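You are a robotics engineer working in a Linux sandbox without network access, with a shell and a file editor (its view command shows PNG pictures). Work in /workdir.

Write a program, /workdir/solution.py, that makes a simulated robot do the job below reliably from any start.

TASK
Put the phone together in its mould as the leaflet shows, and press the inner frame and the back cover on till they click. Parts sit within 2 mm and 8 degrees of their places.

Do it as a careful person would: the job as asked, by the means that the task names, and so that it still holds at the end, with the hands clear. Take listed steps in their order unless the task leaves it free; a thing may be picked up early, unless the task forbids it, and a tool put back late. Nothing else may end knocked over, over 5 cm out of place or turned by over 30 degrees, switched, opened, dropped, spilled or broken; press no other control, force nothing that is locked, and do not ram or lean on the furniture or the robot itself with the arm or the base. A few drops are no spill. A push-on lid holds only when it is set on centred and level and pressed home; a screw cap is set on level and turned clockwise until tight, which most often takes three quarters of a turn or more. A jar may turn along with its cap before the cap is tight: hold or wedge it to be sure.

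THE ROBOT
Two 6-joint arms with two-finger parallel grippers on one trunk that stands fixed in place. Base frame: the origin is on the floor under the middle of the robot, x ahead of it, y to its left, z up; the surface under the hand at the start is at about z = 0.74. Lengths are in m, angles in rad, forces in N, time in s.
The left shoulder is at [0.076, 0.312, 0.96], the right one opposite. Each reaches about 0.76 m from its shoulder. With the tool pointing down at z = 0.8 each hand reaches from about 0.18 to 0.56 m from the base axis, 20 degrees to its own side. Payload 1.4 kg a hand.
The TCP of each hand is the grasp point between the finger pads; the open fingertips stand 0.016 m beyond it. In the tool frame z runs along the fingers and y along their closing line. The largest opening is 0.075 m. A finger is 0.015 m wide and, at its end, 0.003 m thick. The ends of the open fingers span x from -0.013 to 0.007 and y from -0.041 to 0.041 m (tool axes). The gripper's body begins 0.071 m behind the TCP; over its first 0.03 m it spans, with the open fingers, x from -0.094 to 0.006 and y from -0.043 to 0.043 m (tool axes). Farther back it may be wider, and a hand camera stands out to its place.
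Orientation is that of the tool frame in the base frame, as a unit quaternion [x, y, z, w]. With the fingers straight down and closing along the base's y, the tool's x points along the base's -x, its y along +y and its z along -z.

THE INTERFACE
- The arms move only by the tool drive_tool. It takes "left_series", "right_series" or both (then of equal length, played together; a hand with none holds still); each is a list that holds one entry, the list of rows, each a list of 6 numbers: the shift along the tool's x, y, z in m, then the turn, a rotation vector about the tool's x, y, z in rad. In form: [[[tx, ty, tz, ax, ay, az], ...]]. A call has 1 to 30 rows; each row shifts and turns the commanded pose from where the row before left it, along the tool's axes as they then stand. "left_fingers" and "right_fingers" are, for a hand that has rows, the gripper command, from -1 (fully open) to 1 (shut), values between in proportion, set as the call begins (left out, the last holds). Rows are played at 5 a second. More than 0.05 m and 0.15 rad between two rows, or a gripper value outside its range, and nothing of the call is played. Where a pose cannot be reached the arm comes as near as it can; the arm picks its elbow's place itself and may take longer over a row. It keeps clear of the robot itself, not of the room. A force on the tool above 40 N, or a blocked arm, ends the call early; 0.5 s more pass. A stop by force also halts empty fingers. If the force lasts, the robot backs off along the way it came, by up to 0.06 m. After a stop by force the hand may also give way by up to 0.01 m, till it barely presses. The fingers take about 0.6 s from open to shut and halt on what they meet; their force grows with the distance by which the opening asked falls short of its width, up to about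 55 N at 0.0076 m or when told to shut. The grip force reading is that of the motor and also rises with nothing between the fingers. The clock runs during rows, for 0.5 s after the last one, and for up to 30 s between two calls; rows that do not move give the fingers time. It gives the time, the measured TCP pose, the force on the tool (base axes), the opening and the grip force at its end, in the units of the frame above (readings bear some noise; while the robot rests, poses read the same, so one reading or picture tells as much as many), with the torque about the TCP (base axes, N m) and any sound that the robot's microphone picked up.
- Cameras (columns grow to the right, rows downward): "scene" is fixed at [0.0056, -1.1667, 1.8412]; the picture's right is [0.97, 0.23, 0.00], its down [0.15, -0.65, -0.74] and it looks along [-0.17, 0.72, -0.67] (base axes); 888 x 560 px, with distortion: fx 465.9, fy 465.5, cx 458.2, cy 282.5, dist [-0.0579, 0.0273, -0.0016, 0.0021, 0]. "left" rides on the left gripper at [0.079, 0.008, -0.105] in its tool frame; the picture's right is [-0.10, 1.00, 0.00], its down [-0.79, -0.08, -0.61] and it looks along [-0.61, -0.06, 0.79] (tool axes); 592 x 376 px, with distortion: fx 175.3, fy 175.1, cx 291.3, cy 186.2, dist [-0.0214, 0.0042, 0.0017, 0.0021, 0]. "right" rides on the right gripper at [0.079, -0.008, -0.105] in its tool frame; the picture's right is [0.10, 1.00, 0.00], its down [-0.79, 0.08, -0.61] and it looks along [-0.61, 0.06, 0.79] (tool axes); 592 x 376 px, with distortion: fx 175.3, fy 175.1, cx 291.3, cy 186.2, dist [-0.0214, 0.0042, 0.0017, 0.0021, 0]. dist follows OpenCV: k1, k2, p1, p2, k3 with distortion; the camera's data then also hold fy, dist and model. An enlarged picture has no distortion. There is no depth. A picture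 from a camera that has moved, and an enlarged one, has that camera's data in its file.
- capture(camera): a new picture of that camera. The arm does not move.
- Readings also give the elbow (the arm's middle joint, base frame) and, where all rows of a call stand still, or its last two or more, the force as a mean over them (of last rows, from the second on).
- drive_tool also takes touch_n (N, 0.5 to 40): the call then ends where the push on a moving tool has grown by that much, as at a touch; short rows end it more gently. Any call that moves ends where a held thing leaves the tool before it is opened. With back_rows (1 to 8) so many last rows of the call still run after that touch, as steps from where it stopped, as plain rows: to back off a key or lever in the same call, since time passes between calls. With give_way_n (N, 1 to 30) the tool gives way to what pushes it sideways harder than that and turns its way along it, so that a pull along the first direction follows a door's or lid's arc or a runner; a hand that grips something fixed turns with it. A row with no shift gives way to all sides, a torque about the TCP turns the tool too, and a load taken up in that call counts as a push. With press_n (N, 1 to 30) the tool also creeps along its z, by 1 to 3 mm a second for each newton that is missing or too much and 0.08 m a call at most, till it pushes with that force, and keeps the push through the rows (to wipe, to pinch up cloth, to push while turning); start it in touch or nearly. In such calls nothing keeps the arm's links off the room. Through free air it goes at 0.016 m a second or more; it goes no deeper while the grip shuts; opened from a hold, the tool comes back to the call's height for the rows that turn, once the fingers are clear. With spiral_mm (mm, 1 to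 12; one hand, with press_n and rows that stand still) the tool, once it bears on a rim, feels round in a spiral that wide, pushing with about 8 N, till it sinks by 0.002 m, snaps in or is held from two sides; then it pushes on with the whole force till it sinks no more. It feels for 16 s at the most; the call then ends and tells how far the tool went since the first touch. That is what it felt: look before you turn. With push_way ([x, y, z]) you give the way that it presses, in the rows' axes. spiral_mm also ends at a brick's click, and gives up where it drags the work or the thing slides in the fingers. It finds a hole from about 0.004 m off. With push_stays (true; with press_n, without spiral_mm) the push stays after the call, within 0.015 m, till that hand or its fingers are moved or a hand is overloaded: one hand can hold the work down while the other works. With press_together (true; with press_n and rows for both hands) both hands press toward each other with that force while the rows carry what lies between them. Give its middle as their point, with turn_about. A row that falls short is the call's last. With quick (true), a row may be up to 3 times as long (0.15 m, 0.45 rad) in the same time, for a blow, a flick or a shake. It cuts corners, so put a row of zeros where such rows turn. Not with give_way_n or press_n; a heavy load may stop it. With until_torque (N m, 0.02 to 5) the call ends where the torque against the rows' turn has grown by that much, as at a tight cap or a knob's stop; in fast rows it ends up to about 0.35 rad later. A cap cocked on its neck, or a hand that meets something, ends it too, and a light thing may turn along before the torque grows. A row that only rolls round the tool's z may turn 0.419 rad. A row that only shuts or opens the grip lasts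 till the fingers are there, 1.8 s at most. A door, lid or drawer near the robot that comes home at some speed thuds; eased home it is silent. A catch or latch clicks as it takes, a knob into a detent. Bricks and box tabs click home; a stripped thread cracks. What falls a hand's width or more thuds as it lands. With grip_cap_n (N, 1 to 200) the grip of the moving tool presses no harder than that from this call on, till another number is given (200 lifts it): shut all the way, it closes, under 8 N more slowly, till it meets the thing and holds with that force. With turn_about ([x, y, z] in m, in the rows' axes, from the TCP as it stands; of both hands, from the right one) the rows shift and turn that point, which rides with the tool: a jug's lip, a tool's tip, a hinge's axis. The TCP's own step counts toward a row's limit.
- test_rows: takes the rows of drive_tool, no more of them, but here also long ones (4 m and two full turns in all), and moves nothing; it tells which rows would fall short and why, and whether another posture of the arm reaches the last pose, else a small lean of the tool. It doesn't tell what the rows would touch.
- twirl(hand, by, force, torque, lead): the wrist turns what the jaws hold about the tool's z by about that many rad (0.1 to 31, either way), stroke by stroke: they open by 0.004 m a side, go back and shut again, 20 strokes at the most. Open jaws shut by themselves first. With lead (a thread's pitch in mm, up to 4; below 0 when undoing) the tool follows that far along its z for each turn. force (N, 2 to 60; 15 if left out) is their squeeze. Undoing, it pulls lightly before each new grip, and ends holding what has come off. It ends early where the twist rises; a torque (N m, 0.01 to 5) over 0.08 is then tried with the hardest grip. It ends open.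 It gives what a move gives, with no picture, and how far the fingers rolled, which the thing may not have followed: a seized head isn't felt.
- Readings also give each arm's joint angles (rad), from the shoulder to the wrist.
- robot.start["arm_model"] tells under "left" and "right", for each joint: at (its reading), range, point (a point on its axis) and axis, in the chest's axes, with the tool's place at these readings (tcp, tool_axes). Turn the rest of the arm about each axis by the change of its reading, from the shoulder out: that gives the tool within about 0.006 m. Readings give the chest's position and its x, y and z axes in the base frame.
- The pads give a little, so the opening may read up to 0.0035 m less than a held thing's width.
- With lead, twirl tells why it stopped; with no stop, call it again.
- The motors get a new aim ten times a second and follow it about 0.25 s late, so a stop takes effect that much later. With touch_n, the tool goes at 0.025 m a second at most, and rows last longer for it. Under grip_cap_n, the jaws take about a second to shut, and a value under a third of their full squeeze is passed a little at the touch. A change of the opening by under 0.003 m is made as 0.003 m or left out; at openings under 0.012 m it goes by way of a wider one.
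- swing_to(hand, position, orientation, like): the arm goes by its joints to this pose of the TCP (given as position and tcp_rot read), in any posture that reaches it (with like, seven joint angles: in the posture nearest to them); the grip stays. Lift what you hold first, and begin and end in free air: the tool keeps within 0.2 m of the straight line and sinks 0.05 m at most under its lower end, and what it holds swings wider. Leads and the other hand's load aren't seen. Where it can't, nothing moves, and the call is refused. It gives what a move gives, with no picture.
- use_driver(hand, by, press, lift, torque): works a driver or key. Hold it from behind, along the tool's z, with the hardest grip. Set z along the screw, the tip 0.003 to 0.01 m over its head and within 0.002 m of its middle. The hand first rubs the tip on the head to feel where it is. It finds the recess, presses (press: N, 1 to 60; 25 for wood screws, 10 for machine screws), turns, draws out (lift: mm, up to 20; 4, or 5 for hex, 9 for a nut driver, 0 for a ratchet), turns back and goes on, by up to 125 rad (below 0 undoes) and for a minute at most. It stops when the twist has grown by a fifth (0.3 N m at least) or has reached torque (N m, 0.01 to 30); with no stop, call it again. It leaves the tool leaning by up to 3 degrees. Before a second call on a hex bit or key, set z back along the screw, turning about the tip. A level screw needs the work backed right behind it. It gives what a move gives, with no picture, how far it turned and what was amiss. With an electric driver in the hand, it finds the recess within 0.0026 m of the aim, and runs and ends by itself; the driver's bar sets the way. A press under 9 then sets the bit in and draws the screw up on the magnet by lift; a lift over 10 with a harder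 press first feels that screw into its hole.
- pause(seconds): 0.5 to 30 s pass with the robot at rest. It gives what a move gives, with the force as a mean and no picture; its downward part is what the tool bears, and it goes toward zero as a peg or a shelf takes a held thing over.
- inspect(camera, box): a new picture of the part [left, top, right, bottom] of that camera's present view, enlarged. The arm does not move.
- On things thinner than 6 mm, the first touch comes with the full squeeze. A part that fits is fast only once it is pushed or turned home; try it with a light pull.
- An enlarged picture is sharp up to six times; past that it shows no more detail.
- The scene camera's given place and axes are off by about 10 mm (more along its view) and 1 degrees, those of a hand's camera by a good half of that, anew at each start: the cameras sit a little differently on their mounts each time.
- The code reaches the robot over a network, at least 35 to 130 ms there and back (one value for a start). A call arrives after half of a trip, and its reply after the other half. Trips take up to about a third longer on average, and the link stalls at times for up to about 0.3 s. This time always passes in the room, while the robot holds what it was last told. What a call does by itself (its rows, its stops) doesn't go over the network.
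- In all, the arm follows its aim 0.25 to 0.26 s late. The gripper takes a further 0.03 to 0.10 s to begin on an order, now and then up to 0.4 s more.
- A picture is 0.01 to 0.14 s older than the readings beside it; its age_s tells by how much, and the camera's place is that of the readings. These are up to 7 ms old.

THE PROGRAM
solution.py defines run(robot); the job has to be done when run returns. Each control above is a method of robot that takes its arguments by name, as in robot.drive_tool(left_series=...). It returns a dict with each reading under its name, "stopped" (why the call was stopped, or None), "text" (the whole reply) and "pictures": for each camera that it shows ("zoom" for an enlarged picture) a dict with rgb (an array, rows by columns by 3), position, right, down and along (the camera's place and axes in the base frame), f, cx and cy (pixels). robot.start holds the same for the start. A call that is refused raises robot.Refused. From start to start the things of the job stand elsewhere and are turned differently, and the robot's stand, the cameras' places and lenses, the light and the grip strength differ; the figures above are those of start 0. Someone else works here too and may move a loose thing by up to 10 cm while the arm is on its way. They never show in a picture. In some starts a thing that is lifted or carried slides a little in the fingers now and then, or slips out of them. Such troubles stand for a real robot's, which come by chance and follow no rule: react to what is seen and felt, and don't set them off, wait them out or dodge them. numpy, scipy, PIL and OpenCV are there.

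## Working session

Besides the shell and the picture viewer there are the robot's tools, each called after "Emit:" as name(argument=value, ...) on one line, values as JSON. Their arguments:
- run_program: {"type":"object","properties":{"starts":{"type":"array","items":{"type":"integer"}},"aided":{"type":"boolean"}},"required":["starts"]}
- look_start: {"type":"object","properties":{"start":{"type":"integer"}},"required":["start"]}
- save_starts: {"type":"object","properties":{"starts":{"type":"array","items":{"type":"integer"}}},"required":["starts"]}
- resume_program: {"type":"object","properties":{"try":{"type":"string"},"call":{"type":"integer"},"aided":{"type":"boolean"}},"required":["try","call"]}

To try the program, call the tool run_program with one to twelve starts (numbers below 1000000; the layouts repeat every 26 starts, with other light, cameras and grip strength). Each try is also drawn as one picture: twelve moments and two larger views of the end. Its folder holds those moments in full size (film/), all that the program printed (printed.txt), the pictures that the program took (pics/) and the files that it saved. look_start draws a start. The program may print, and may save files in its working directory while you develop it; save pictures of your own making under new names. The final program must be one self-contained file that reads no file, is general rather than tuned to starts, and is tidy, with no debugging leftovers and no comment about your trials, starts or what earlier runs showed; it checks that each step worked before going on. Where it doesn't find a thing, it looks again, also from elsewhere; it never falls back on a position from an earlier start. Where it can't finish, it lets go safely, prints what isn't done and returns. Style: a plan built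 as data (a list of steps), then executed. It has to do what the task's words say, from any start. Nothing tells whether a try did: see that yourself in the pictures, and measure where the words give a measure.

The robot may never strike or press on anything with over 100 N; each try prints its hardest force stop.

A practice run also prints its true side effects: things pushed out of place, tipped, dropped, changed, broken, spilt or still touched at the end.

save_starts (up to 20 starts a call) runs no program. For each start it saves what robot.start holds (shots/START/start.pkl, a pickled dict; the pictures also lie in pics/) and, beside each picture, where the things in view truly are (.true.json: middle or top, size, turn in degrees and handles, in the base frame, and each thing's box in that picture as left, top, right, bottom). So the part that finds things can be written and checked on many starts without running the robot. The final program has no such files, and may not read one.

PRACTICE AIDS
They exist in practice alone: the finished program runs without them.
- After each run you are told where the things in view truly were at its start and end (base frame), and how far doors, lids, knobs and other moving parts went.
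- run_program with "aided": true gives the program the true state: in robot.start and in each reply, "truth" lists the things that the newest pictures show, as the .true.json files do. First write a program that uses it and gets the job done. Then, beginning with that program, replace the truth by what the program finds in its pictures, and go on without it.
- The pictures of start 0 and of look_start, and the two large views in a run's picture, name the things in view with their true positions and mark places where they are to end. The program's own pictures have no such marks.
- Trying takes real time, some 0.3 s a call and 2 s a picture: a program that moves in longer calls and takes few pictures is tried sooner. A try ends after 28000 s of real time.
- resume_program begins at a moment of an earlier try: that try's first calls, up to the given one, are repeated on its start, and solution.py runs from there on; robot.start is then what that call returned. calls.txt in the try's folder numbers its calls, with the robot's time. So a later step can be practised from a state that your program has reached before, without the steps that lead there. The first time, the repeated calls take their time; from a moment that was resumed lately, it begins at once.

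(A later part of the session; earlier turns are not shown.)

```bash
cd /workdir && for r in runs/029_*; do echo $r; grep -A1 "TROUBLE the mat\|TROUBLE the mould\|is not where" $r/log.txt | grep "  L" | cut -c1-190; done
```

```text
runs/029_start104
  L131l t1074 c644 tip [-148.7   85.7   -2.9] d [0. 0. 0.] !all 0.09/163 
runs/029_start107
  L62l t492 c306 tip [204.7 -99.6  -1.9] d [0. 0. 0.] !all 0.26/114 
  L99l t733 c469 tip [-54.2 -23.6  21.2] d [0.1 0.3 0.3] mou 0.80/662 mat 1.00/19 !mot 0.30/19 [-59.75 -22.84 1.80 -5.26 -3.75 0.01] !mot 0.33/21 [-59.91 -22.51 1.93 -0.77 -3.36 0.07] 
runs/029_start108
runs/029_start113
  L76l t609 c378 tip [-139.   -12.5   -0.8] d [-0.3 -0.  -0.2] all 0.82/471 !mat 0.53/95 mou 0.88/204 +++!mot 0.59/26 [-139.08 -13.45 -3.19 -0.05 0.03 -0.01] !mot 0.48/20 [-138.81 -12.94 -3.
  L125l t1033 c626 tip [-195.    84.2   -7.2] d [0. 0. 0.] !all 0.08/65 
  L128l t1066 c641 tip [-191.1   82.    -5.3] d [0. 0. 0.] !all 0.30/107 
  L132l t1099 c658 tip [-190.5   84.9   -0.7] d [ 0.3 -0.   0. ] mat 1.00/123 mat 1.00/123 !inn 0.45/97 [-149.70 84.73 -3.37 0.02 -0.38 1.27] !inn 0.46/98 [-149.71 84.75 -3.24 0.06 -0.42 1.2
  L140l t1166 c695 tip [-190.    85.8   -2.6] d [ 0.7 -0.1  0. ] mat 1.00/122 mat 1.00/122 !inn 0.36/77 [-144.73 83.04 -3.16 -0.01 -0.07 -2.59] !inn 0.37/78 [-144.78 83.03 -3.17 0.03 -0.05 -
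  L163r t1363 c802 tip [200.1 109.    5.8] d [0. 0. 0.] !all 0.07/177 
  L166r t1386 c815 tip [202.  108.4   1.4] d [0. 0. 0.] !all 0.09/141 
runs/029_start116
  L55l t370 c252 tip [204.  -99.2  -1.7] d [0. 0. 0.] !all 0.14/98 
  L91l t620 c418 tip [-188.2  -74.7   -2.3] d [0. 0. 0.] !all 0.36/257 
runs/029_start119
  L109l t1039 c599 tip [-194.4   82.5   -1.7] d [0. 0. 0.] !all 0.45/102 
  L137r t1280 c736 tip [198.5 108.9   0.8] d [0. 0. 0.] !all 0.09/93 
  L153r t1444 c826 tip [194.7 110.9   1.6] d [0. 0. 0.] !all 0.14/127 
runs/029_start122
  L52l t479 c287 tip [11.7 59.2 26. ] d [0.8 0.1 1.1] mou 0.83/523 mat 1.00/19 !sma 0.42/34 [44.54 -2.98 -0.26 16.40 -0.11 -0.36] !sma 0.53/42 [45.48 -1.18 2.15 15.10 -1.35 -0.23] 
  L54l t488 c296 tip [ 15.4 -60.6  30.9] d [-1.1 -0.3 -0.2] mou 0.77/718 mat 1.00/13 !sma 0.45/36 [49.73 0.99 -2.17 -4.28 3.13 -2.56] !sma 0.44/35 [49.86 1.16 -2.31 -4.43 2.92 -3.03] 
  L55l t488 c298 tip [ 15.4 -60.6  30.9] d [0. 0. 0.] mou 0.79/728 !mat 1.00/10 !sma 0.35/28 [7.69 -69.66 -0.40 -11.66 2.16 -0.60] !sma 0.44/35 [8.39 -69.21 -1.12 -12.76 2.24 0.99] 
  L59r t524 c328 tip [283.8 -58.1  35.6] d [ 0.2 -3.5  2.1] all 0.66/656 mat 0.85/258 mou 0.83/226 ++--+--!rul 0.61/54 
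  L66l t572 c365 tip [ 18.4 -58.9  33.7] d [ 0.3 -0.7  0.4] mou 0.77/730 mat 1.00/13 !sma 0.53/45 [47.86 3.00 -6.88 1.23 -2.13 -4.26] !sma 0.48/44 [47.00 3.28 -7.16 1.03 -1.82 -2.46] 
  L70r t598 c387 tip [283.2 -54.7  30.1] d [ 0.3 -0.3 -0.3] all 0.77/763 mat 0.98/297 mou 0.82/223 ++--+--rul 0.66/59 
  L77l t645 c424 tip [ 12.9 -63.4  29.9] d [-0.4 -0.2  0.3] mou 0.76/701 !mat 1.00/11 !sma 0.41/33 [45.62 6.02 1.46 8.89 0.39 -5.40] !sma 0.53/42 [51.92 1.98 -3.06 0.37 1.23 -0.90] 
  L81r t670 c446 tip [283.6 -55.7  28. ] d [-0.2 -0.5 -0.3] all 0.76/753 mat 0.96/290 mou 0.82/221 ++--+--!rul 0.63/56 
  L98l t789 c529 tip [ 87.6 -51.   24.5] d [0. 0. 0.] !mou 0.42/312 
  L114l t923 c612 tip [208.  -60.6  -1.2] d [0. 0. 0.] !all 0.21/92 
  L149l t1230 c796 tip [ 0.4 91.8 -0.8] d [0. 0. 0.] !all 0.35/205 
  L155l t1276 c826 tip [-0.6 91.5 -0.4] d [0. 0. 0.] !all 0.29/254 
  L158l t1306 c842 tip [-2.9 91.5 -0. ] d [0. 0. 0.] !all 0.39/259 
  L174l t1437 c921 tip [-145.7   80.4   -7.1] d [0. 0. 0.] !all 0.32/173 
  L193r t1613 c1017 tip [202.1 107.6   4.9] d [0. 0. 0.] !all 0.07/106 
  L198r t1687 c1051 tip [201.  108.6   2.3] d [0. 0. 0.] !all 0.18/132 
  L211r t1825 c1123 tip [200.5 109.9   2.3] d [0. 0. 0.] !all 0.10/134 
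  L229r t2036 c1232 tip [212.  112.4   1.7] d [0. 0. 0.] !all 0.44/91 
runs/029_start124
  L45r t342 c221 tip [127.7  34.8  23.8] d [-0.8  0.3  0.8] mou 0.68/482 !mat 0.00/0 !lar 0.43/36 [64.04 3.95 3.95 -36.00 2.07 2.07] !lar 0.23/34 [57.79 3.13 4.96 -36.03 0.94 2.12] 
  L116l t830 c536 tip [-0.9 91.2 19.7] d [0. 0. 0.] !all 0.45/219 
  L120l t876 c557 tip [-0.7 92.2 -0.2] d [0. 0. 0.] !all 0.39/162 
  L143l t1059 c665 tip [-191.7   82.6   -3.5] d [0. 0. 0.] !all 0.21/60 
  L147l t1098 c684 tip [-193.4   81.2   -3.6] d [0. 0. 0.] !all 0.44/172 
```

```bash
cd /workdir && for r in runs/029_*; do echo $r; grep "RELEASE\|OFFSET\|COAX\|SLID\|TROUBLE" $r/log.txt | grep -v "mat was not\|shut on the back" | sed 's/sd z.*//; s/ spare.*//' | awk '/RELEASE/{printf "%s", $0; next} /OFFSET/{sub(/ *OFFSET [a-z ]*/," -> "); print; next} {print "   !!" $0}' | cut -c1-170; done | sed 's/RELEASE //'
```

```text
runs/029_start104
  logic board [-0.49 0.24 2.84 0.00 0.14 0.05] -> [-0.36 -0.30 -0.04 0.19 0.03 0.01] 
   !!TROUBLE the left arm was stopped: stopped in row 1 (left hand): the held thing left the tool; the commanded pose is now the measured one c 105
  charging board [-0.05 -0.17 3.92 -0.14 -0.07 0.26] -> [0.05 0.04 -0.20 1.75 1.37 0.09] 
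  large camera [0.55 0.01 2.26 0.12 -0.06 -0.07] -> [1.04 -0.34 0.90 -0.72 -7.51 -3.96] 
   !!  COAX large camera
 -> [-0.06 0.05 -0.12 -0.65 0.18 -0.06] 
  small camera [-0.10 0.41 2.09 0.07 -0.13 0.11] -> [-0.27 -1.90 1.07 -10.83 0.19 -2.20] 
   !!  COAX small camera
 -> [0.16 -1.47 0.96 -10.62 -0.80 -1.40] 
   !!  COAX small camera
 -> [0.10 0.16 0.02 -0.15 -0.04 -0.40] 
  earpiece [0.01 0.39 1.75 -0.04 -0.10 -0.18] -> [0.03 0.18 0.13 -0.48 1.26 0.37] 
  selfie camera [-0.24 0.15 3.28 0.09 0.03 0.04] -> [-0.55 0.23 0.38 0.16 5.95 -0.80] 
  motor [0.49 0.07 3.42 0.05 -0.13 0.04] -> [0.09 0.17 -0.24 0.40 0.22 0.01] 
  loudspeaker [-0.53 -0.47 3.26 -0.20 -0.17 -0.04] -> [0.12 -0.44 0.24 -0.48 0.65 0.17] 
  battery [-0.13 -0.19 2.30 0.05 0.06 0.11] -> [0.07 -0.07 0.54 0.72 0.28 -0.03] 
 -> [0.17 0.23 0.26 0.32 -6.40 -1.06] 
 -> [-2.17 0.14 0.54 0.07 12.11 0.01] 
   !!  COAX motor
 -> [-0.54 0.21 -0.13 -0.01 -0.62 0.04] 
  inner frame [-0.53 0.33 4.26 0.03 0.05 0.14] -> [0.28 -0.27 1.62 -0.43 0.38 -0.06] 
   !!TROUBLE the inner frame has not clicked c 698
  back cover [-0.73 -0.16 5.49 0.09 -0.02 -0.01] -> [-0.76 -0.23 1.13 0.01 0.07 0.05] 
runs/029_start107
  logic board [-0.30 0.38 2.98 0.13 0.04 0.17] -> [-0.23 0.20 -0.19 0.93 0.66 0.46] 
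  charging board [0.53 0.47 3.89 0.14 0.04 0.16] -> [0.03 -0.19 0.05 0.93 -0.59 -0.03] 
  large camera [-0.38 -0.32 5.29 -0.18 -0.32 0.24] -> [0.07 -0.35 0.02 -0.46 -0.47 -0.15] 
  small camera [-0.10 0.50 2.56 0.09 0.13 0.14] -> [-1.66 -0.28 1.28 -0.24 7.53 -0.10] 
   !!  COAX small camera
 -> [-1.42 -0.13 0.80 -0.41 10.31 -0.84] 
   !!  COAX small camera
 -> [-0.23 -0.12 -0.02 0.58 -0.17 0.25] 
  earpiece [-0.44 0.56 3.05 0.04 0.07 0.06] -> [0.09 0.22 -0.29 -0.52 -0.78 -1.62] 
  selfie camera [0.40 -0.14 2.87 0.05 -0.08 -0.05] -> [0.09 -0.32 0.45 -0.45 -0.24 0.00] 
  motor [0.18 0.05 2.46 0.08 0.02 0.08] -> [0.23 -1.76 0.65 -11.92 0.62 0.03] 
   !!  COAX motor
 -> [0.25 -3.30 0.10 -13.21 -0.45 0.00] 
   !!  COAX motor
   !!TROUBLE the motor is not where it was c 469
   !!TROUBLE there is no way to take the motor c 481
  motor [0.31 -0.09 1.29 -0.15 -0.02 0.24] -> [0.01 -0.08 -0.23 -0.44 0.17 0.08] 
  loudspeaker [-0.00 -0.55 3.62 0.09 -0.08 -0.01] -> [-0.08 0.20 0.36 -0.22 0.24 -0.44] 
  battery [0.37 0.34 3.17 -0.06 -0.23 -0.24] -> [-0.15 0.36 -0.02 -0.21 -0.16 -0.05] 
 -> [-0.31 0.19 -0.38 -2.82 1.55 0.04] 
  inner frame [0.15 -0.34 5.33 0.08 0.12 0.12] -> [-0.42 0.14 1.28 -0.19 -0.27 -0.00] 
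  back cover [0.13 0.36 2.47 -0.39 0.10 -0.05] -> [0.36 0.16 0.85 0.73 -0.24 0.17] 
runs/029_start108
  logic board [0.53 -0.39 2.76 -0.18 -0.04 -0.04] -> [-0.01 -0.02 -0.15 0.42 0.25 0.79] 
  charging board [0.58 0.14 2.35 0.04 0.04 -0.03] -> [-0.28 0.48 -0.30 0.84 1.96 1.74] 
  large camera [-0.20 0.24 2.34 0.02 0.07 -0.07] -> [0.01 -0.35 -0.19 -0.86 -0.23 -0.18] 
  small camera [-0.07 -0.54 2.96 -0.20 -0.10 0.05] -> [-1.46 -0.11 0.85 -0.82 10.26 -1.57] 
   !!  COAX small camera
 -> [-0.27 -0.33 0.02 0.33 0.41 -0.16] 
  earpiece [-0.36 -0.03 3.19 -0.05 -0.20 -0.04] -> [-0.18 0.27 0.11 -0.27 1.42 0.07] 
  selfie camera [-0.23 0.27 2.71 0.07 0.09 0.09] -> [-0.05 0.34 -0.28 0.08 -2.42 -0.17] 
  motor [0.53 -0.08 3.69 0.02 -0.09 0.14] -> [2.37 0.20 0.76 0.16 -11.83 0.06] 
   !!  COAX motor
 -> [-0.27 0.03 -0.26 0.01 0.21 0.24] 
  loudspeaker [-0.33 0.08 4.68 -0.04 -0.02 -0.08] -> [0.09 0.27 0.39 -0.50 0.01 -0.50] 
  battery [-0.06 0.03 2.72 -0.12 -0.08 0.00] -> [-0.15 0.14 0.32 0.13 0.26 -0.14] 
  inner frame [0.36 -0.26 4.68 -0.10 0.16 -0.12] -> [-0.05 -0.22 1.31 -0.05 -0.19 -0.09] 
  back cover [0.73 -0.40 4.36 -0.09 -0.19 -0.05] -> [-0.24 0.08 1.31 0.28 0.12 -0.06] 
runs/029_start113
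  logic board [-0.46 -0.05 2.03 0.12 -0.05 0.31] -> [0.08 -0.19 -0.00 0.29 -0.63 0.31] 
  charging board [-0.31 -0.19 3.38 -0.14 0.06 0.01] -> [0.26 -2.10 0.60 -2.78 1.62 1.36] 
   !!  COAX charging board
 -> [-0.19 -0.12 0.09 3.49 2.50 3.09] 
   !!  COAX charging board
 -> [0.14 -0.09 0.06 0.78 1.38 1.52] 
  large camera [0.53 -0.49 2.80 -0.18 -0.11 -0.18] -> [0.12 -0.35 -0.23 -0.65 -0.32 -0.15] 
  small camera [0.27 0.06 2.99 0.01 -0.08 -0.13] -> [0.29 0.04 -0.08 0.22 -1.37 0.62] 
  earpiece [-0.15 -0.22 3.81 -0.05 -0.15 -0.08] -> [0.13 0.26 -0.13 -0.53 1.37 0.23] 
  selfie camera [0.24 0.16 2.95 0.10 -0.16 -0.07] -> [0.02 0.18 -0.07 0.74 -3.63 -0.31] 
   !!TROUBLE the motor is not where it was c 378
  motor [-0.37 -0.60 2.42 -0.22 0.06 0.01] -> [-0.11 0.37 -0.34 0.47 0.13 0.05] 
  loudspeaker [0.11 0.12 4.13 -0.16 0.05 0.07] -> [0.05 -0.03 0.36 -0.54 0.36 -0.21] 
  battery [0.12 -0.24 2.38 0.21 -0.01 -0.13] -> [-0.09 -1.46 1.24 -2.15 -0.09 -0.20] 
   !!  COAX battery
 -> [0.18 -0.44 0.29 -0.31 -0.17 -0.06] 
   !!TROUBLE the inner frame is not where it was c 658
   !!TROUBLE the inner frame is not where it was c 695
   !!TROUBLE the fingers did not shut on the inner frame c 724
  inner frame [0.53 -0.62 7.76 -0.11 0.03 0.01] -> [0.60 -0.39 2.26 -0.14 -0.01 -0.05] 
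runs/029_start116
  logic board [0.24 -0.31 3.13 0.04 0.05 -0.24] -> [-0.13 0.11 -0.10 0.55 0.33 0.12] 
  charging board [0.43 0.53 4.45 0.10 0.03 0.03] -> [-0.35 -0.21 0.01 0.80 -0.42 0.11] 
  large camera [-0.21 0.10 4.06 -0.02 0.09 0.16] -> [-1.95 -0.26 0.81 -0.65 7.63 0.95] 
   !!  COAX large camera
 -> [-1.49 -0.26 0.82 -0.65 7.76 1.01] 
   !!  COAX large camera
 -> [0.42 0.14 -0.03 -0.44 -0.69 0.09] 
  small camera [-0.30 0.40 2.03 0.01 -0.09 -0.13] -> [0.28 0.05 0.17 0.56 -0.86 0.17] 
  earpiece [-0.11 -0.01 4.15 0.02 -0.14 -0.02] -> [0.05 0.16 -0.12 -0.75 -1.04 -0.92] 
  selfie camera [-0.11 0.22 2.36 0.03 -0.26 -0.06] -> [-1.19 0.02 1.29 0.73 6.56 0.69] 
   !!  COAX selfie camera
 -> [0.10 -0.19 -0.16 1.34 7.66 0.84] 
  motor [-0.02 -0.40 2.18 0.01 0.17 -0.03] -> [-0.17 0.11 -0.19 0.13 -0.25 0.02] 
  loudspeaker [-0.09 0.49 3.31 0.03 0.13 0.13] -> [-0.18 0.11 0.45 0.62 0.35 -0.25] 
  battery [-0.23 0.25 2.81 0.06 0.05 0.11] -> [0.13 0.01 0.11 0.18 -0.10 -0.10] 
 -> [-0.78 0.18 0.06 -1.30 1.62 -0.00] 
  inner frame [0.37 -0.58 4.55 -0.16 0.30 -0.05] -> [-0.42 0.17 1.32 -0.06 -0.17 0.01] 
  back cover [0.33 0.50 2.84 0.06 -0.09 0.05] -> [0.49 0.38 0.95 0.53 -0.10 0.12] 
runs/029_start119
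  logic board [-0.09 -0.08 1.94 0.03 0.20 0.19] -> [0.01 0.25 -0.09 0.13 -0.21 0.15] 
  charging board [-0.17 0.49 3.62 0.34 0.22 0.18] -> [-0.11 0.22 0.00 1.48 2.41 1.86] 
  large camera [-0.09 -0.24 1.94 -0.11 -0.13 -0.11] -> [0.10 -0.77 0.07 -0.26 0.56 -0.14] 
  small camera [0.31 0.35 1.87 0.05 -0.04 -0.21] -> [-0.33 0.15 0.11 1.03 0.37 0.01] 
  earpiece [-0.47 -0.20 3.98 -0.17 -0.11 -0.08] -> [0.02 -0.05 -0.03 -0.31 1.03 0.43] 
  selfie camera [0.55 0.76 3.20 -0.25 -0.33 -0.06] -> [0.96 2.10 1.82 -3.56 3.34 4.75] 
   !!  COAX selfie camera
 -> [0.43 0.31 0.43 0.80 0.59 -0.21] 
  motor [-0.36 0.18 2.41 0.06 -0.10 -0.17] -> [0.36 0.24 -0.43 0.37 0.09 0.08] 
  loudspeaker [0.21 -0.20 2.12 -0.20 0.11 -0.22] -> [0.07 -0.39 0.54 0.60 0.32 0.41] 
  battery [-0.22 -0.25 3.04 -0.15 0.28 -0.11] -> [-0.45 -3.91 1.42 -1.98 -0.18 -1.61] 
   !!  COAX battery
 -> [0.09 -0.41 0.13 -0.07 -0.07 0.10] 
  inner frame [-0.42 -0.31 4.37 -0.15 0.21 -0.04] -> [0.58 -0.39 1.70 -0.34 0.35 -0.07] 
runs/029_start122
  logic board [0.31 0.37 4.06 0.19 -0.00 0.16] -> [-0.00 -0.26 0.05 0.16 0.12 0.24] 
   !!TROUBLE the fingers did not shut on the charging board c 102
  charging board [0.17 0.25 2.76 0.10 0.06 -0.00] -> [0.08 0.19 -0.42 1.33 0.38 -0.51] 
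  large camera [-0.55 -0.04 3.41 -0.09 -0.08 -0.14] -> [0.33 -0.34 0.01 -0.10 -0.49 -0.11] 
  small camera [-0.36 -0.00 2.40 0.03 -0.09 0.22]   !!TROUBLE the small camera is not where it was c 287
   !!TROUBLE the small camera is not where it was c 296
   !!TROUBLE the small camera is not where it was c 298
   !!TROUBLE the small camera is not where it was c 328
   !!TROUBLE there is no way to take the small camera c 356
   !!TROUBLE the small camera is not where it was c 365
   !!TROUBLE the small camera is not where it was c 387
   !!TROUBLE there is no way to take the small camera c 415
   !!TROUBLE the small camera is not where it was c 424
   !!TROUBLE the small camera is not where it was c 446
 -> [0.68 -1.78 -0.07 -10.36 -1.25 -1.61] 
   !!  COAX small camera
 -> [-0.50 -2.54 0.65 -9.25 4.80 -1.86] 
   !!  COAX small camera
   !!TROUBLE the mould is not where it was c 529
 -> [0.02 0.00 0.14 0.71 -0.82 -0.11] 
  earpiece [0.30 0.05 4.24 -0.03 0.15 0.08] -> [0.17 0.41 -0.03 0.06 -0.32 0.15] 
  selfie camera [0.39 -0.45 5.94 0.00 0.16 0.00] -> [0.88 0.30 0.06 0.97 -8.43 0.67] 
  motor [0.37 -0.14 3.31 -0.16 0.20 0.18] -> [-0.39 0.21 -0.16 0.59 0.11 0.07] 
  loudspeaker [0.05 -0.56 4.86 -0.05 0.07 -0.09] -> [-0.01 0.07 0.37 -0.54 0.30 -0.16] 
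  battery [0.39 -0.07 2.46 -0.08 -0.03 0.06] -> [0.14 0.09 0.32 -0.25 0.07 0.01] 
 -> [-0.01 0.11 0.45 2.69 -2.61 -0.01] 
  inner frame [0.32 0.63 5.56 -0.04 0.06 -0.16] -> [0.33 -0.46 1.35 -0.10 0.09 0.02] 
   !!TROUBLE the inner frame has not clicked c 991
runs/029_start124
  logic board [0.15 0.37 3.11 -0.10 0.24 -0.07] -> [0.16 0.07 -0.07 0.29 -0.20 -0.31] 
  charging board [-0.35 -0.40 3.12 -0.11 -0.09 0.10] -> [0.98 -0.36 -0.21 -1.85 -0.47 4.79] 
   !!  COAX charging board
 -> [-0.44 -1.13 0.38 0.33 -0.82 -0.43] 
  large camera [0.19 -0.14 1.80 0.05 0.06 -0.17] -> [1.05 -2.11 1.81 -6.35 -7.72 -13.23] 
   !!  COAX large camera
 -> [3.66 -4.32 2.13 0.76 -0.71 -4.11] 
   !!  COAX large camera
   !!TROUBLE the large camera is not where it was c 221
  large camera [0.07 -0.14 2.28 -0.12 -0.04 0.04] -> [0.02 -0.35 0.09 -0.31 0.65 -0.01] 
  small camera [-0.08 -0.20 2.97 0.02 -0.07 0.17] -> [-0.33 0.38 0.14 1.58 0.51 0.31] 
  earpiece [-0.01 -0.52 2.51 -0.21 -0.03 0.04] -> [0.05 0.19 -0.02 -0.45 1.46 -0.07] 
  selfie camera [0.37 -0.07 2.79 -0.14 -0.06 -0.17] -> [2.06 -0.04 1.08 0.17 -12.90 0.72] 
   !!  COAX selfie camera
 -> [0.09 -0.14 0.17 2.56 0.80 -0.10] 
  motor [0.06 -0.53 2.61 -0.15 0.09 0.16] -> [-0.14 -0.17 -0.46 0.23 -0.26 0.02] 
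  loudspeaker [0.56 -0.30 3.64 0.04 -0.16 -0.06] -> [0.60 -0.16 0.28 0.55 0.25 0.21] 
  battery [-0.09 -0.16 3.34 -0.01 0.10 -0.03] -> [0.26 -1.22 1.16 -2.26 0.05 -0.73] 
   !!  COAX battery
 -> [0.16 -0.30 0.30 -0.45 0.11 0.05] 
  inner frame [-0.03 -0.44 3.74 -0.03 0.07 -0.03] -> [-0.06 -0.35 0.89 -0.49 0.20 0.04] 
```

```bash
cd /workdir && cat > dev/rel.py <<'E'
"""releases against results, in the tool's axes"""
import re,glob,sys,numpy as np
np.set_printoptions(precision=1,suppress=True,linewidth=200,sign=' ',floatmode='fixed')
def nums(s): return np.array([float(x) for x in re.findall(r'-?\d+\.\d*',s)])
rows=[]
for f in sorted(g for a in sys.argv[1:] for g in glob.glob(f'/workdir/runs/{a}*/log.txt')):
    rel=None
    for l in open(f):
        if l.startswith('PICK'):
            m=re.match(r'PICK (.*) (left|right) spot (\[.*?\]) roll/pitch (\[.*?\]) elbows (\(.*?\))',l);spot=nums(m[3]);pitch=nums(m[4])[1];side=m[2];el=nums(m[5])[1]
        if 'IN HAND' in l: ih=nums(l)
        if 'RELEASE' in l:
            m=re.match(r' *RELEASE (.*) (\[.*\]) spare (\S+) c (\d+)',l);rel=(m[1],nums(m[2]),m[3],m[4])
        if ('OFFSET' in l or 'is not where' in l) and rel:
            o=nums(l)[:6] if 'OFFSET' in l else np.full(6,9.);a=np.radians(spot[5]);R=np.array([[np.cos(a),np.sin(a)],[-np.sin(a),np.cos(a)]])
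            hung=np.abs(o[:2]).max()>1 or o[2]>.7 and 'frame' not in rel[0] and 'cover' not in rel[0]
            rows.append((rel[0],'%s c%s %s q%4.0f off %5.1f pitch %3.0f elbow %.1f spare %s depth %4.1f rel %s h %.1f -> %s %s'%(f.split('/')[-2][-8:].replace('start',''),rel[3],side[0],spot[5],(R@spot[:2])[0]+ih[0],-pitch,el,rel[2],spot[2]+ih[2],R@rel[1][:2],rel[1][2],R@o[:2],'HUNG' if hung else '')));rel=None
last=None
for n,r in sorted(rows,key=lambda r:r[0]):
    if n!=last: print(n)
    last=n;print('   ',r)
E
python3 dev/rel.py 029 027 | grep -v -A9 "^back\|^inner" | head -0; python3 dev/rel.py 029 027 | awk '/^[a-z]/{p=($1!="back" && $1!="inner" && $1!="logic" && $1!="loudspeaker" && $1!="earpiece")} p'
```

```text
battery
    7_5 c561 r q 180 off  -0.5 pitch  15 elbow 1.5 spare 2 depth  0.7 rel [ 0.4  0.0] h 2.7 -> [ 0.5  0.3] 
    104 c587 l q 180 off  -0.2 pitch   0 elbow 1.6 spare 8 depth  1.6 rel [ 0.1  0.2] h 2.3 -> [-0.1  0.1] 
    107 c612 l q   0 off  -1.2 pitch   0 elbow 1.7 spare 2 depth  0.3 rel [ 0.4  0.3] h 3.2 -> [-0.1  0.4] 
    108 c462 r q 180 off   1.1 pitch   9 elbow 1.6 spare 2 depth  0.8 rel [ 0.1 -0.0] h 2.7 -> [ 0.2 -0.1] 
    113 c572 r q  90 off  -0.2 pitch  33 elbow 1.5 spare 8 depth  1.1 rel [-0.2 -0.1] h 2.4 -> [-1.5  0.1] HUNG
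    116 c504 l q   0 off  -0.9 pitch   3 elbow 1.7 spare 2 depth  0.8 rel [-0.2  0.2] h 2.8 -> [ 0.1  0.0] 
    119 c554 l q  90 off  -1.8 pitch  33 elbow 1.6 spare 8 depth  2.9 rel [-0.2  0.2] h 3.0 -> [-3.9  0.4] HUNG
    122 c896 l q  90 off  -1.6 pitch  24 elbow 1.7 spare 8 depth  0.4 rel [-0.1 -0.4] h 2.5 -> [ 0.1 -0.1] 
    124 c612 l q  90 off   0.4 pitch  33 elbow 1.6 spare 8 depth  0.8 rel [-0.2  0.1] h 3.3 -> [-1.2 -0.3] HUNG
charging board
    7_5 c251 l q   0 off  -6.2 pitch   0 elbow 1.3 spare 2 depth  2.3 rel [ 0.4  0.6] h 2.4 -> [ 0.1 -0.4] 
    104 c145 l q   0 off  10.0 pitch   0 elbow 1.4 spare 8 depth -0.6 rel [-0.1 -0.2] h 3.9 -> [ 0.1  0.0] 
    107 c140 l q   0 off   9.5 pitch   0 elbow 1.8 spare 8 depth -0.3 rel [ 0.5  0.5] h 3.9 -> [ 0.0 -0.2] 
    108 c115 l q  90 off -11.7 pitch   6 elbow 1.2 spare 8 depth  0.4 rel [ 0.1 -0.6] h 2.4 -> [ 0.5  0.3] 
    113 c117 l q  90 off -11.8 pitch  15 elbow 1.1 spare 5 depth  0.2 rel [-0.2  0.3] h 3.4 -> [-2.1 -0.3] HUNG
    116 c110 l q   0 off   9.1 pitch   0 elbow 1.8 spare 8 depth -0.0 rel [ 0.4  0.5] h 4.5 -> [-0.3 -0.2] 
    119 c128 l q  90 off -10.3 pitch   9 elbow 1.1 spare 8 depth  0.9 rel [ 0.5  0.2] h 3.6 -> [ 0.2  0.1] 
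    122 c166 l q   0 off   9.7 pitch   0 elbow 1.2 spare 8 depth  0.4 rel [ 0.2  0.2] h 2.8 -> [ 0.1  0.2] 
    124 c102 l q  90 off -11.8 pitch   9 elbow 1.1 spare 5 depth  0.2 rel [-0.4  0.3] h 3.1 -> [-0.4 -1.0] 
large camera
    7_5 c313 r q   0 off  -1.5 pitch   0 elbow 1.8 spare 2 depth  1.1 rel [-0.5 -0.1] h 2.3 -> [-0.2 -0.6] 
    104 c203 r q 180 off  -1.0 pitch  15 elbow 0.9 spare 2 depth  1.2 rel [-0.6 -0.0] h 2.3 -> [-1.0  0.3] HUNG
    107 c188 l q   0 off  -0.1 pitch   6 elbow 1.5 spare 2 depth -1.2 rel [-0.4 -0.3] h 5.3 -> [ 0.1 -0.3] 
    108 c155 r q   0 off  -0.6 pitch   0 elbow 1.8 spare 2 depth  1.0 rel [-0.2  0.2] h 2.3 -> [ 0.0 -0.3] 
    113 c212 r q   0 off  -0.1 pitch   0 elbow 1.1 spare 2 depth  0.8 rel [ 0.5 -0.5] h 2.8 -> [ 0.1 -0.3] 
    116 c151 l q   0 off  -1.9 pitch   9 elbow 1.4 spare 2 depth  0.0 rel [-0.2  0.1] h 4.1 -> [-1.9 -0.3] HUNG
    119 c200 r q 180 off  -0.9 pitch  21 elbow 0.9 spare 2 depth  1.1 rel [ 0.1  0.2] h 1.9 -> [-0.1  0.8] 
    122 c223 l q   0 off  -0.8 pitch  18 elbow 1.1 spare 2 depth  0.7 rel [-0.6 -0.0] h 3.4 -> [ 0.3 -0.3] 
    124 c169 r q 180 off  -1.0 pitch  21 elbow 0.8 spare 2 depth  1.0 rel [-0.2  0.1] h 1.8 -> [-1.1  2.1] HUNG
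    124 c265 r q 180 off  -0.7 pitch  21 elbow 0.8 spare 2 depth  0.1 rel [-0.1  0.1] h 2.3 -> [-0.0  0.3] 
motor
    7_5 c471 l q  90 off  -1.0 pitch   3 elbow 1.4 spare 8 depth  1.1 rel [-0.0 -0.1] h 3.5 -> [ 0.3  0.3] 
    104 c474 l q  90 off  -1.7 pitch   3 elbow 1.4 spare 2 depth -0.3 rel [ 0.1 -0.5] h 3.4 -> [ 0.2 -0.1] 
    107 c424 l q  90 off  -2.3 pitch   0 elbow 1.9 spare 8 depth  0.2 rel [ 0.1 -0.2] h 2.5 -> [-1.8 -0.2] HUNG
    107 c525 l q  90 off   0.5 pitch   0 elbow 1.9 spare 8 depth  1.7 rel [-0.1 -0.3] h 1.3 -> [-0.1 -0.0] 
    108 c355 l q  90 off   0.1 pitch   6 elbow 1.2 spare 8 depth  0.9 rel [-0.1 -0.5] h 3.7 -> [ 0.2 -2.4] HUNG
    113 c434 l q  90 off   2.2 pitch  15 elbow 1.1 spare 8 depth  0.6 rel [-0.6  0.4] h 2.4 -> [ 0.4  0.1] 
    116 c393 l q  90 off  -1.0 pitch   0 elbow 1.8 spare 8 depth  0.6 rel [-0.4  0.0] h 2.2 -> [ 0.1  0.2] 
    119 c461 l q  90 off  -0.5 pitch   9 elbow 1.2 spare 8 depth  1.5 rel [ 0.2  0.4] h 2.4 -> [ 0.2 -0.4] 
    122 c715 l q  90 off   0.8 pitch   6 elbow 1.4 spare 8 depth  0.4 rel [-0.1 -0.4] h 3.3 -> [ 0.2  0.4] 
    124 c482 l q  90 off  -0.9 pitch   9 elbow 1.2 spare 8 depth  1.3 rel [-0.5 -0.1] h 2.6 -> [-0.2  0.1] 
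selfie camera
    7_5 c435 r q 180 off  -1.2 pitch   3 elbow 1.6 spare 2 depth  0.6 rel [-0.3 -0.5] h 2.6 -> [ 0.8 -0.1] 
    104 c423 r q 180 off  -1.9 pitch   9 elbow 1.0 spare 2 depth  0.2 rel [ 0.2 -0.1] h 3.3 -> [ 0.6 -0.2] 
    107 c384 l q   0 off  -1.2 pitch  12 elbow 1.7 spare 2 depth  0.2 rel [ 0.4 -0.1] h 2.9 -> [ 0.1 -0.3] 
    108 c306 r q   0 off   0.5 pitch   3 elbow 1.9 spare 2 depth -0.2 rel [-0.2  0.3] h 2.7 -> [-0.1  0.3] 
    113 c353 r q   0 off  -1.3 pitch   0 elbow 1.4 spare 2 depth  0.8 rel [ 0.2  0.2] h 3.0 -> [ 0.0  0.2] 
    116 c331 l q   0 off  -2.5 pitch  15 elbow 1.6 spare 2 depth  0.1 rel [-0.1  0.2] h 2.4 -> [-1.2  0.0] HUNG
    119 c380 r q 180 off  -0.9 pitch  12 elbow 0.9 spare 2 depth -0.3 rel [-0.5 -0.8] h 3.2 -> [-1.0 -2.1] HUNG
    122 c670 l q   0 off  -1.3 pitch  18 elbow 1.3 spare 2 depth -3.1 rel [ 0.4 -0.5] h 5.9 -> [ 0.9  0.3] 
    124 c404 r q 180 off  -2.8 pitch  15 elbow 0.9 spare 2 depth  0.2 rel [-0.4  0.1] h 2.8 -> [-2.1  0.0] HUNG
small camera
    7_5 c351 r q 180 off   1.0 pitch   0 elbow 1.4 spare 2 depth  0.1 rel [ 0.5 -0.3] h 3.3 -> [ 0.1  0.1] 
    104 c278 r q  90 off  -1.7 pitch  18 elbow 1.0 spare 2 depth  1.0 rel [ 0.4  0.1] h 2.1 -> [-1.9  0.3] HUNG
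    107 c246 l q   0 off  -1.2 pitch  15 elbow 1.7 spare 8 depth  3.4 rel [-0.1  0.5] h 2.6 -> [-1.7 -0.3] HUNG
    108 c199 r q   0 off  -1.1 pitch   0 elbow 1.8 spare 2 depth  0.6 rel [-0.1 -0.5] h 3.0 -> [-1.5 -0.1] HUNG
    113 c258 r q   0 off  -1.0 pitch   0 elbow 1.1 spare 2 depth  0.7 rel [ 0.3  0.1] h 3.0 -> [ 0.3  0.0] 
    116 c233 l q   0 off  -0.5 pitch  18 elbow 1.7 spare 2 depth  0.8 rel [-0.3  0.4] h 2.0 -> [ 0.3  0.1] 
    119 c252 r q  90 off  -2.0 pitch  21 elbow 0.9 spare 2 depth  0.5 rel [ 0.3 -0.3] h 1.9 -> [ 0.1  0.3] 
    122 c279 l q  90 off  -3.4 pitch  27 elbow 1.5 spare 2 depth  0.4 rel [-0.0  0.4] h 2.4 -> [ 9.0 -9.0] HUNG
    124 c312 r q  90 off   0.1 pitch  24 elbow 1.0 spare 2 depth  0.8 rel [-0.2  0.1] h 3.0 -> [ 0.4  0.3] 
```

```bash
cd /workdir && grep -A24 "PICK small camera" runs/029_start108/log.txt | cut -c1-200; grep -A22 "PICK selfie camera" runs/029_start124/log.txt | cut -c1-200
```

```text
PICK small camera right spot [0.00 0.00 0.62 0.00 0.00 0.00] roll/pitch [ 0. -0.] elbows (2.03 1.80) cost 5.15 cpu 0.59 c 163
  L30r t269 c167 tip [197.5 -15.8  21.5] d [-2.1  0.3  0.6] all 0.80/311 mat 0.87/146 mou 1.00/23 +-+rul 1.00/25 sma 0.79/63 [200.02 -14.87 -3.20 0.00 0.00 -1.75] 
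  L31r t274 c171 tip [199.5 -14.2   1.4] d [-0.4  0.3  0.2] all 0.87/323 mat 0.90/144 +++rul 1.00/24 sma 0.88/70 [200.11 -14.95 -3.20 0.00 0.00 -1.57] 
  L32r t278 c174 tip [200.6 -15.4  -2.6] d [-0.3 -0.4 -0.4] all 0.91/334 mat 0.92/143 +++rul 1.00/24 sma 0.82/66 [200.13 -14.97 -3.20 0.00 0.00 -1.50] 
  HOPS 2 first [-0.1  0.3 -0.1] rms [0.7 0.1 0.4] bias [ 0.  -0.3 -0.1 -0.1  0.2 -0.1]
  CLOSED at [0.44 -0.42 0.02 -0.21 0.07 -0.04] opening 10.00 of 11
  L33r t283 c178 tip [200.5 -15.5  -2.6] d [ 0.3 -0.   0.1] all 0.91/307 mat 0.89/141 +++rul 1.00/24 sma 0.80/44 [201.60 -15.61 -3.20 -0.00 0.06 -0.94] 
     held 0.84/47 10.00 [-0.18 -0.01 0.20 -0.00 0.61 -0.00] to seat [156.86 -16.30 -5.20 -0.00 0.06 -0.82]
  IN HAND [-1.12 0.12 -0.01 -0.16 -0.02 -0.55]
  L34r t289 c182 tip [45.9  1.1 19.5] d [ 0.9  0.2 -0.7] mou 0.80/631 !mat 0.48/33 
     held 0.82/46 10.00 [-0.06 -0.00 0.04 0.00 -0.23 -0.00] to seat [2.26 0.01 16.88 -0.29 0.10 -0.10]
  L35r t294 c186 tip [43.4  1.   9.9] d [ 0.1 -0.3 -0.4] mou 0.85/614 mat 0.73/47 
     held 0.75/42 10.00 [0.15 0.00 -0.09 -0.00 -0.04 -0.00] to seat [-0.25 -0.41 7.25 -0.22 -0.12 -0.04]
  L36r t297 c189 tip [44.4  1.4  4.4] d [ 0.5  0.  -0.2] mou 0.87/601 mat 0.74/46 
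     held 0.71/40 10.00 [0.15 0.00 -0.13 0.00 -0.31 -0.00] to seat [0.72 -0.17 1.80 -0.03 0.08 -0.13]
  L37r t312 c196 tip [43.3  2.   5. ] d [-0.2  0.6  0.1] mou 0.86/594 mat 0.71/46 
     held 0.75/42 10.00 [0.13 0.00 -0.16 0.00 -0.75 -0.00] to seat [-0.60 0.40 2.40 0.10 0.23 -0.02]
  L38r t315 c199 tip [44.   1.3  5.6] d [-0.2 -0.3 -0.1] mou 0.85/593 mat 0.74/46 
     held 0.73/41 10.00 [0.12 0.00 -0.14 0.00 -0.72 -0.00] to seat [-0.07 -0.54 2.96 -0.20 -0.10 0.05]
  HOPS 8 first [-0.3  0.2  1.1] rms [0.5 0.4 0.4] bias [ 0.1 -0.2 -0.1 -0.   0.2 -0. ]
  RELEASE small camera [-0.07 -0.54 2.96 -0.20 -0.10 0.05] spare 2 c 199
  L39r t321 c204 tip [43.4  2.4 21.6] d [0.9 0.5 0.3] mou 0.84/658 !mat 0.67/50 sma 0.90/72 [44.52 1.52 1.60 -0.18 9.23 -1.12] 
  L40r t324 c207 tip [ 76.7 -58.1  23.5] d [-0.2 -0.5  0.3] mou 0.81/534 !mat 0.00/0 sma 0.91/73 [43.73 1.50 2.85 -0.80 10.26 -1.76] 
  OFFSET small camera [-1.46 -0.11 0.85 -0.82 10.26 -1.57] sd z 0.19 c 207
  COAX small camera
PICK selfie camera right spot [0.00 0.00 0.48 0.00 0.00 180.00] roll/pitch [  0. -15.] elbows (1.62 0.94) cost 9.41 cpu 2.02 c 363
  L78r t561 c368 tip [200.2 -59.2  25. ] d [-2.1  1.   2.4] all 0.85/688 mat 0.99/295 mou 0.94/175 +++-!rul 0.48/30 sel 0.80/61 [204.92 -59.94 -3.20 0.00 0.00 4.15] 
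  L79r t566 c372 tip [203.7 -60.1   1.9] d [-0.1 -0.3 -0.1] all 0.80/544 mat 1.00/203 mou 0.96/150 -+--!rul 0.50/28 !sel 0.71/54 [204.85 -59.87 -3.19 -0.00 -0.00 4.10] sel 0.83/63 [204.34 -59.87 -3.20
  L80r t570 c375 tip [203.1 -60.   -1.7] d [ 0.8  0.1 -0.3] all 0.70/486 mat 0.85/170 mou 1.00/150 -++-!rul 0.43/23 sel 0.87/66 [204.28 -59.90 -3.20 0.00 0.00 3.72] 
  HOPS 2 first [ 0.9  0.3 -0.6] rms [0.  0.1 0.1] bias [-0.2 -0.1 -0.1  0.1 -0.4 -0.2]
  CLOSED at [-0.86 0.06 -0.28 0.15 -0.01 -0.04] opening 7.00 of 8
  L81r t574 c379 tip [203.1 -60.2  -1.7] d [ 0.2 -0.1  0.1] all 0.74/426 mat 0.95/136 mou 1.00/112 +--rul 0.84/21 !sel 0.70/33 [202.54 -60.81 -3.19 0.03 -0.03 3.83] sel 0.68/32 [202.44 -60.81 -3.20 0.
     held 0.69/35 7.00 [-0.20 -0.01 0.06 -0.00 -1.02 0.00] to seat [134.22 -39.29 -5.20 0.00 0.01 3.75]
  IN HAND [-2.82 -0.50 -0.31 0.16 -0.01 -0.45]
  L82r t580 c383 tip [ 67.9 -20.2  18.6] d [-0.7 -0.2 -1.2] mou 0.73/370 mat 1.00/40 
     held 0.73/37 7.00 [0.13 -0.00 -0.30 -0.00 -0.95 -0.00] to seat [-0.79 1.69 15.17 0.18 0.23 0.15]
  L83r t585 c387 tip [ 68.6 -22.1  12.7] d [-0.1  0.8  1. ] mou 0.76/336 mat 1.00/36 
     held 0.75/38 7.00 [0.03 -0.00 -0.22 -0.00 -0.90 -0.00] to seat [0.06 -0.28 9.20 0.19 -0.12 -0.05]
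  L84r t602 c395 tip [ 68.9 -21.9   6.6] d [ 0.1 -0.3 -0.5] mou 0.87/328 !mat 0.00/0 MOULD MOVED 0.5
     held 0.67/34 7.00 [-0.26 -0.01 -0.07 0.00 -0.86 -0.00] to seat [0.77 -0.45 3.11 -0.03 -0.06 0.15]
  L85r t614 c401 tip [ 67.5 -20.1   8.2] d [-0.7  0.4  0.6] mou 0.78/309 !mat 0.00/0 
     held 0.69/35 7.00 [0.10 -0.00 -0.29 -0.00 -1.01 -0.00] to seat [-0.58 0.97 4.76 0.16 0.18 -0.07]
  L86r t617 c404 tip [ 68.2 -21.1   6.3] d [ 0.3  0.3 -0.3] mou 0.82/318 !mat 0.00/0 
     held 0.59/30 7.00 [0.02 -0.00 -0.19 0.00 -0.79 -0.00] to seat [0.37 -0.07 2.79 -0.14 -0.06 -0.17]
  HOPS 12 first [-0.1 -1.1  0.9] rms [0.6 0.7 1. ] bias [-0.1 -0.3  0.3 -0.3 -0.5 -0.1]
  RELEASE selfie camera [0.37 -0.07 2.79 -0.14 -0.06 -0.17] spare 2 c 404
  L87r t623 c409 tip [ 67.8 -20.7  20. ] d [0.3 0.2 0.2] mou 0.85/727 !mat 0.00/0 sel 0.93/71 [67.48 -21.67 1.74 0.28 -12.29 0.55] 
  L88r t626 c412 tip [  7.1 -56.8  18.9] d [ 0.3 -0.5 -0.9] mou 0.88/711 !mat 0.00/0 sel 0.84/64 [68.50 -21.71 3.08 0.23 -12.90 1.23] MOULD MOVED 0.6
```

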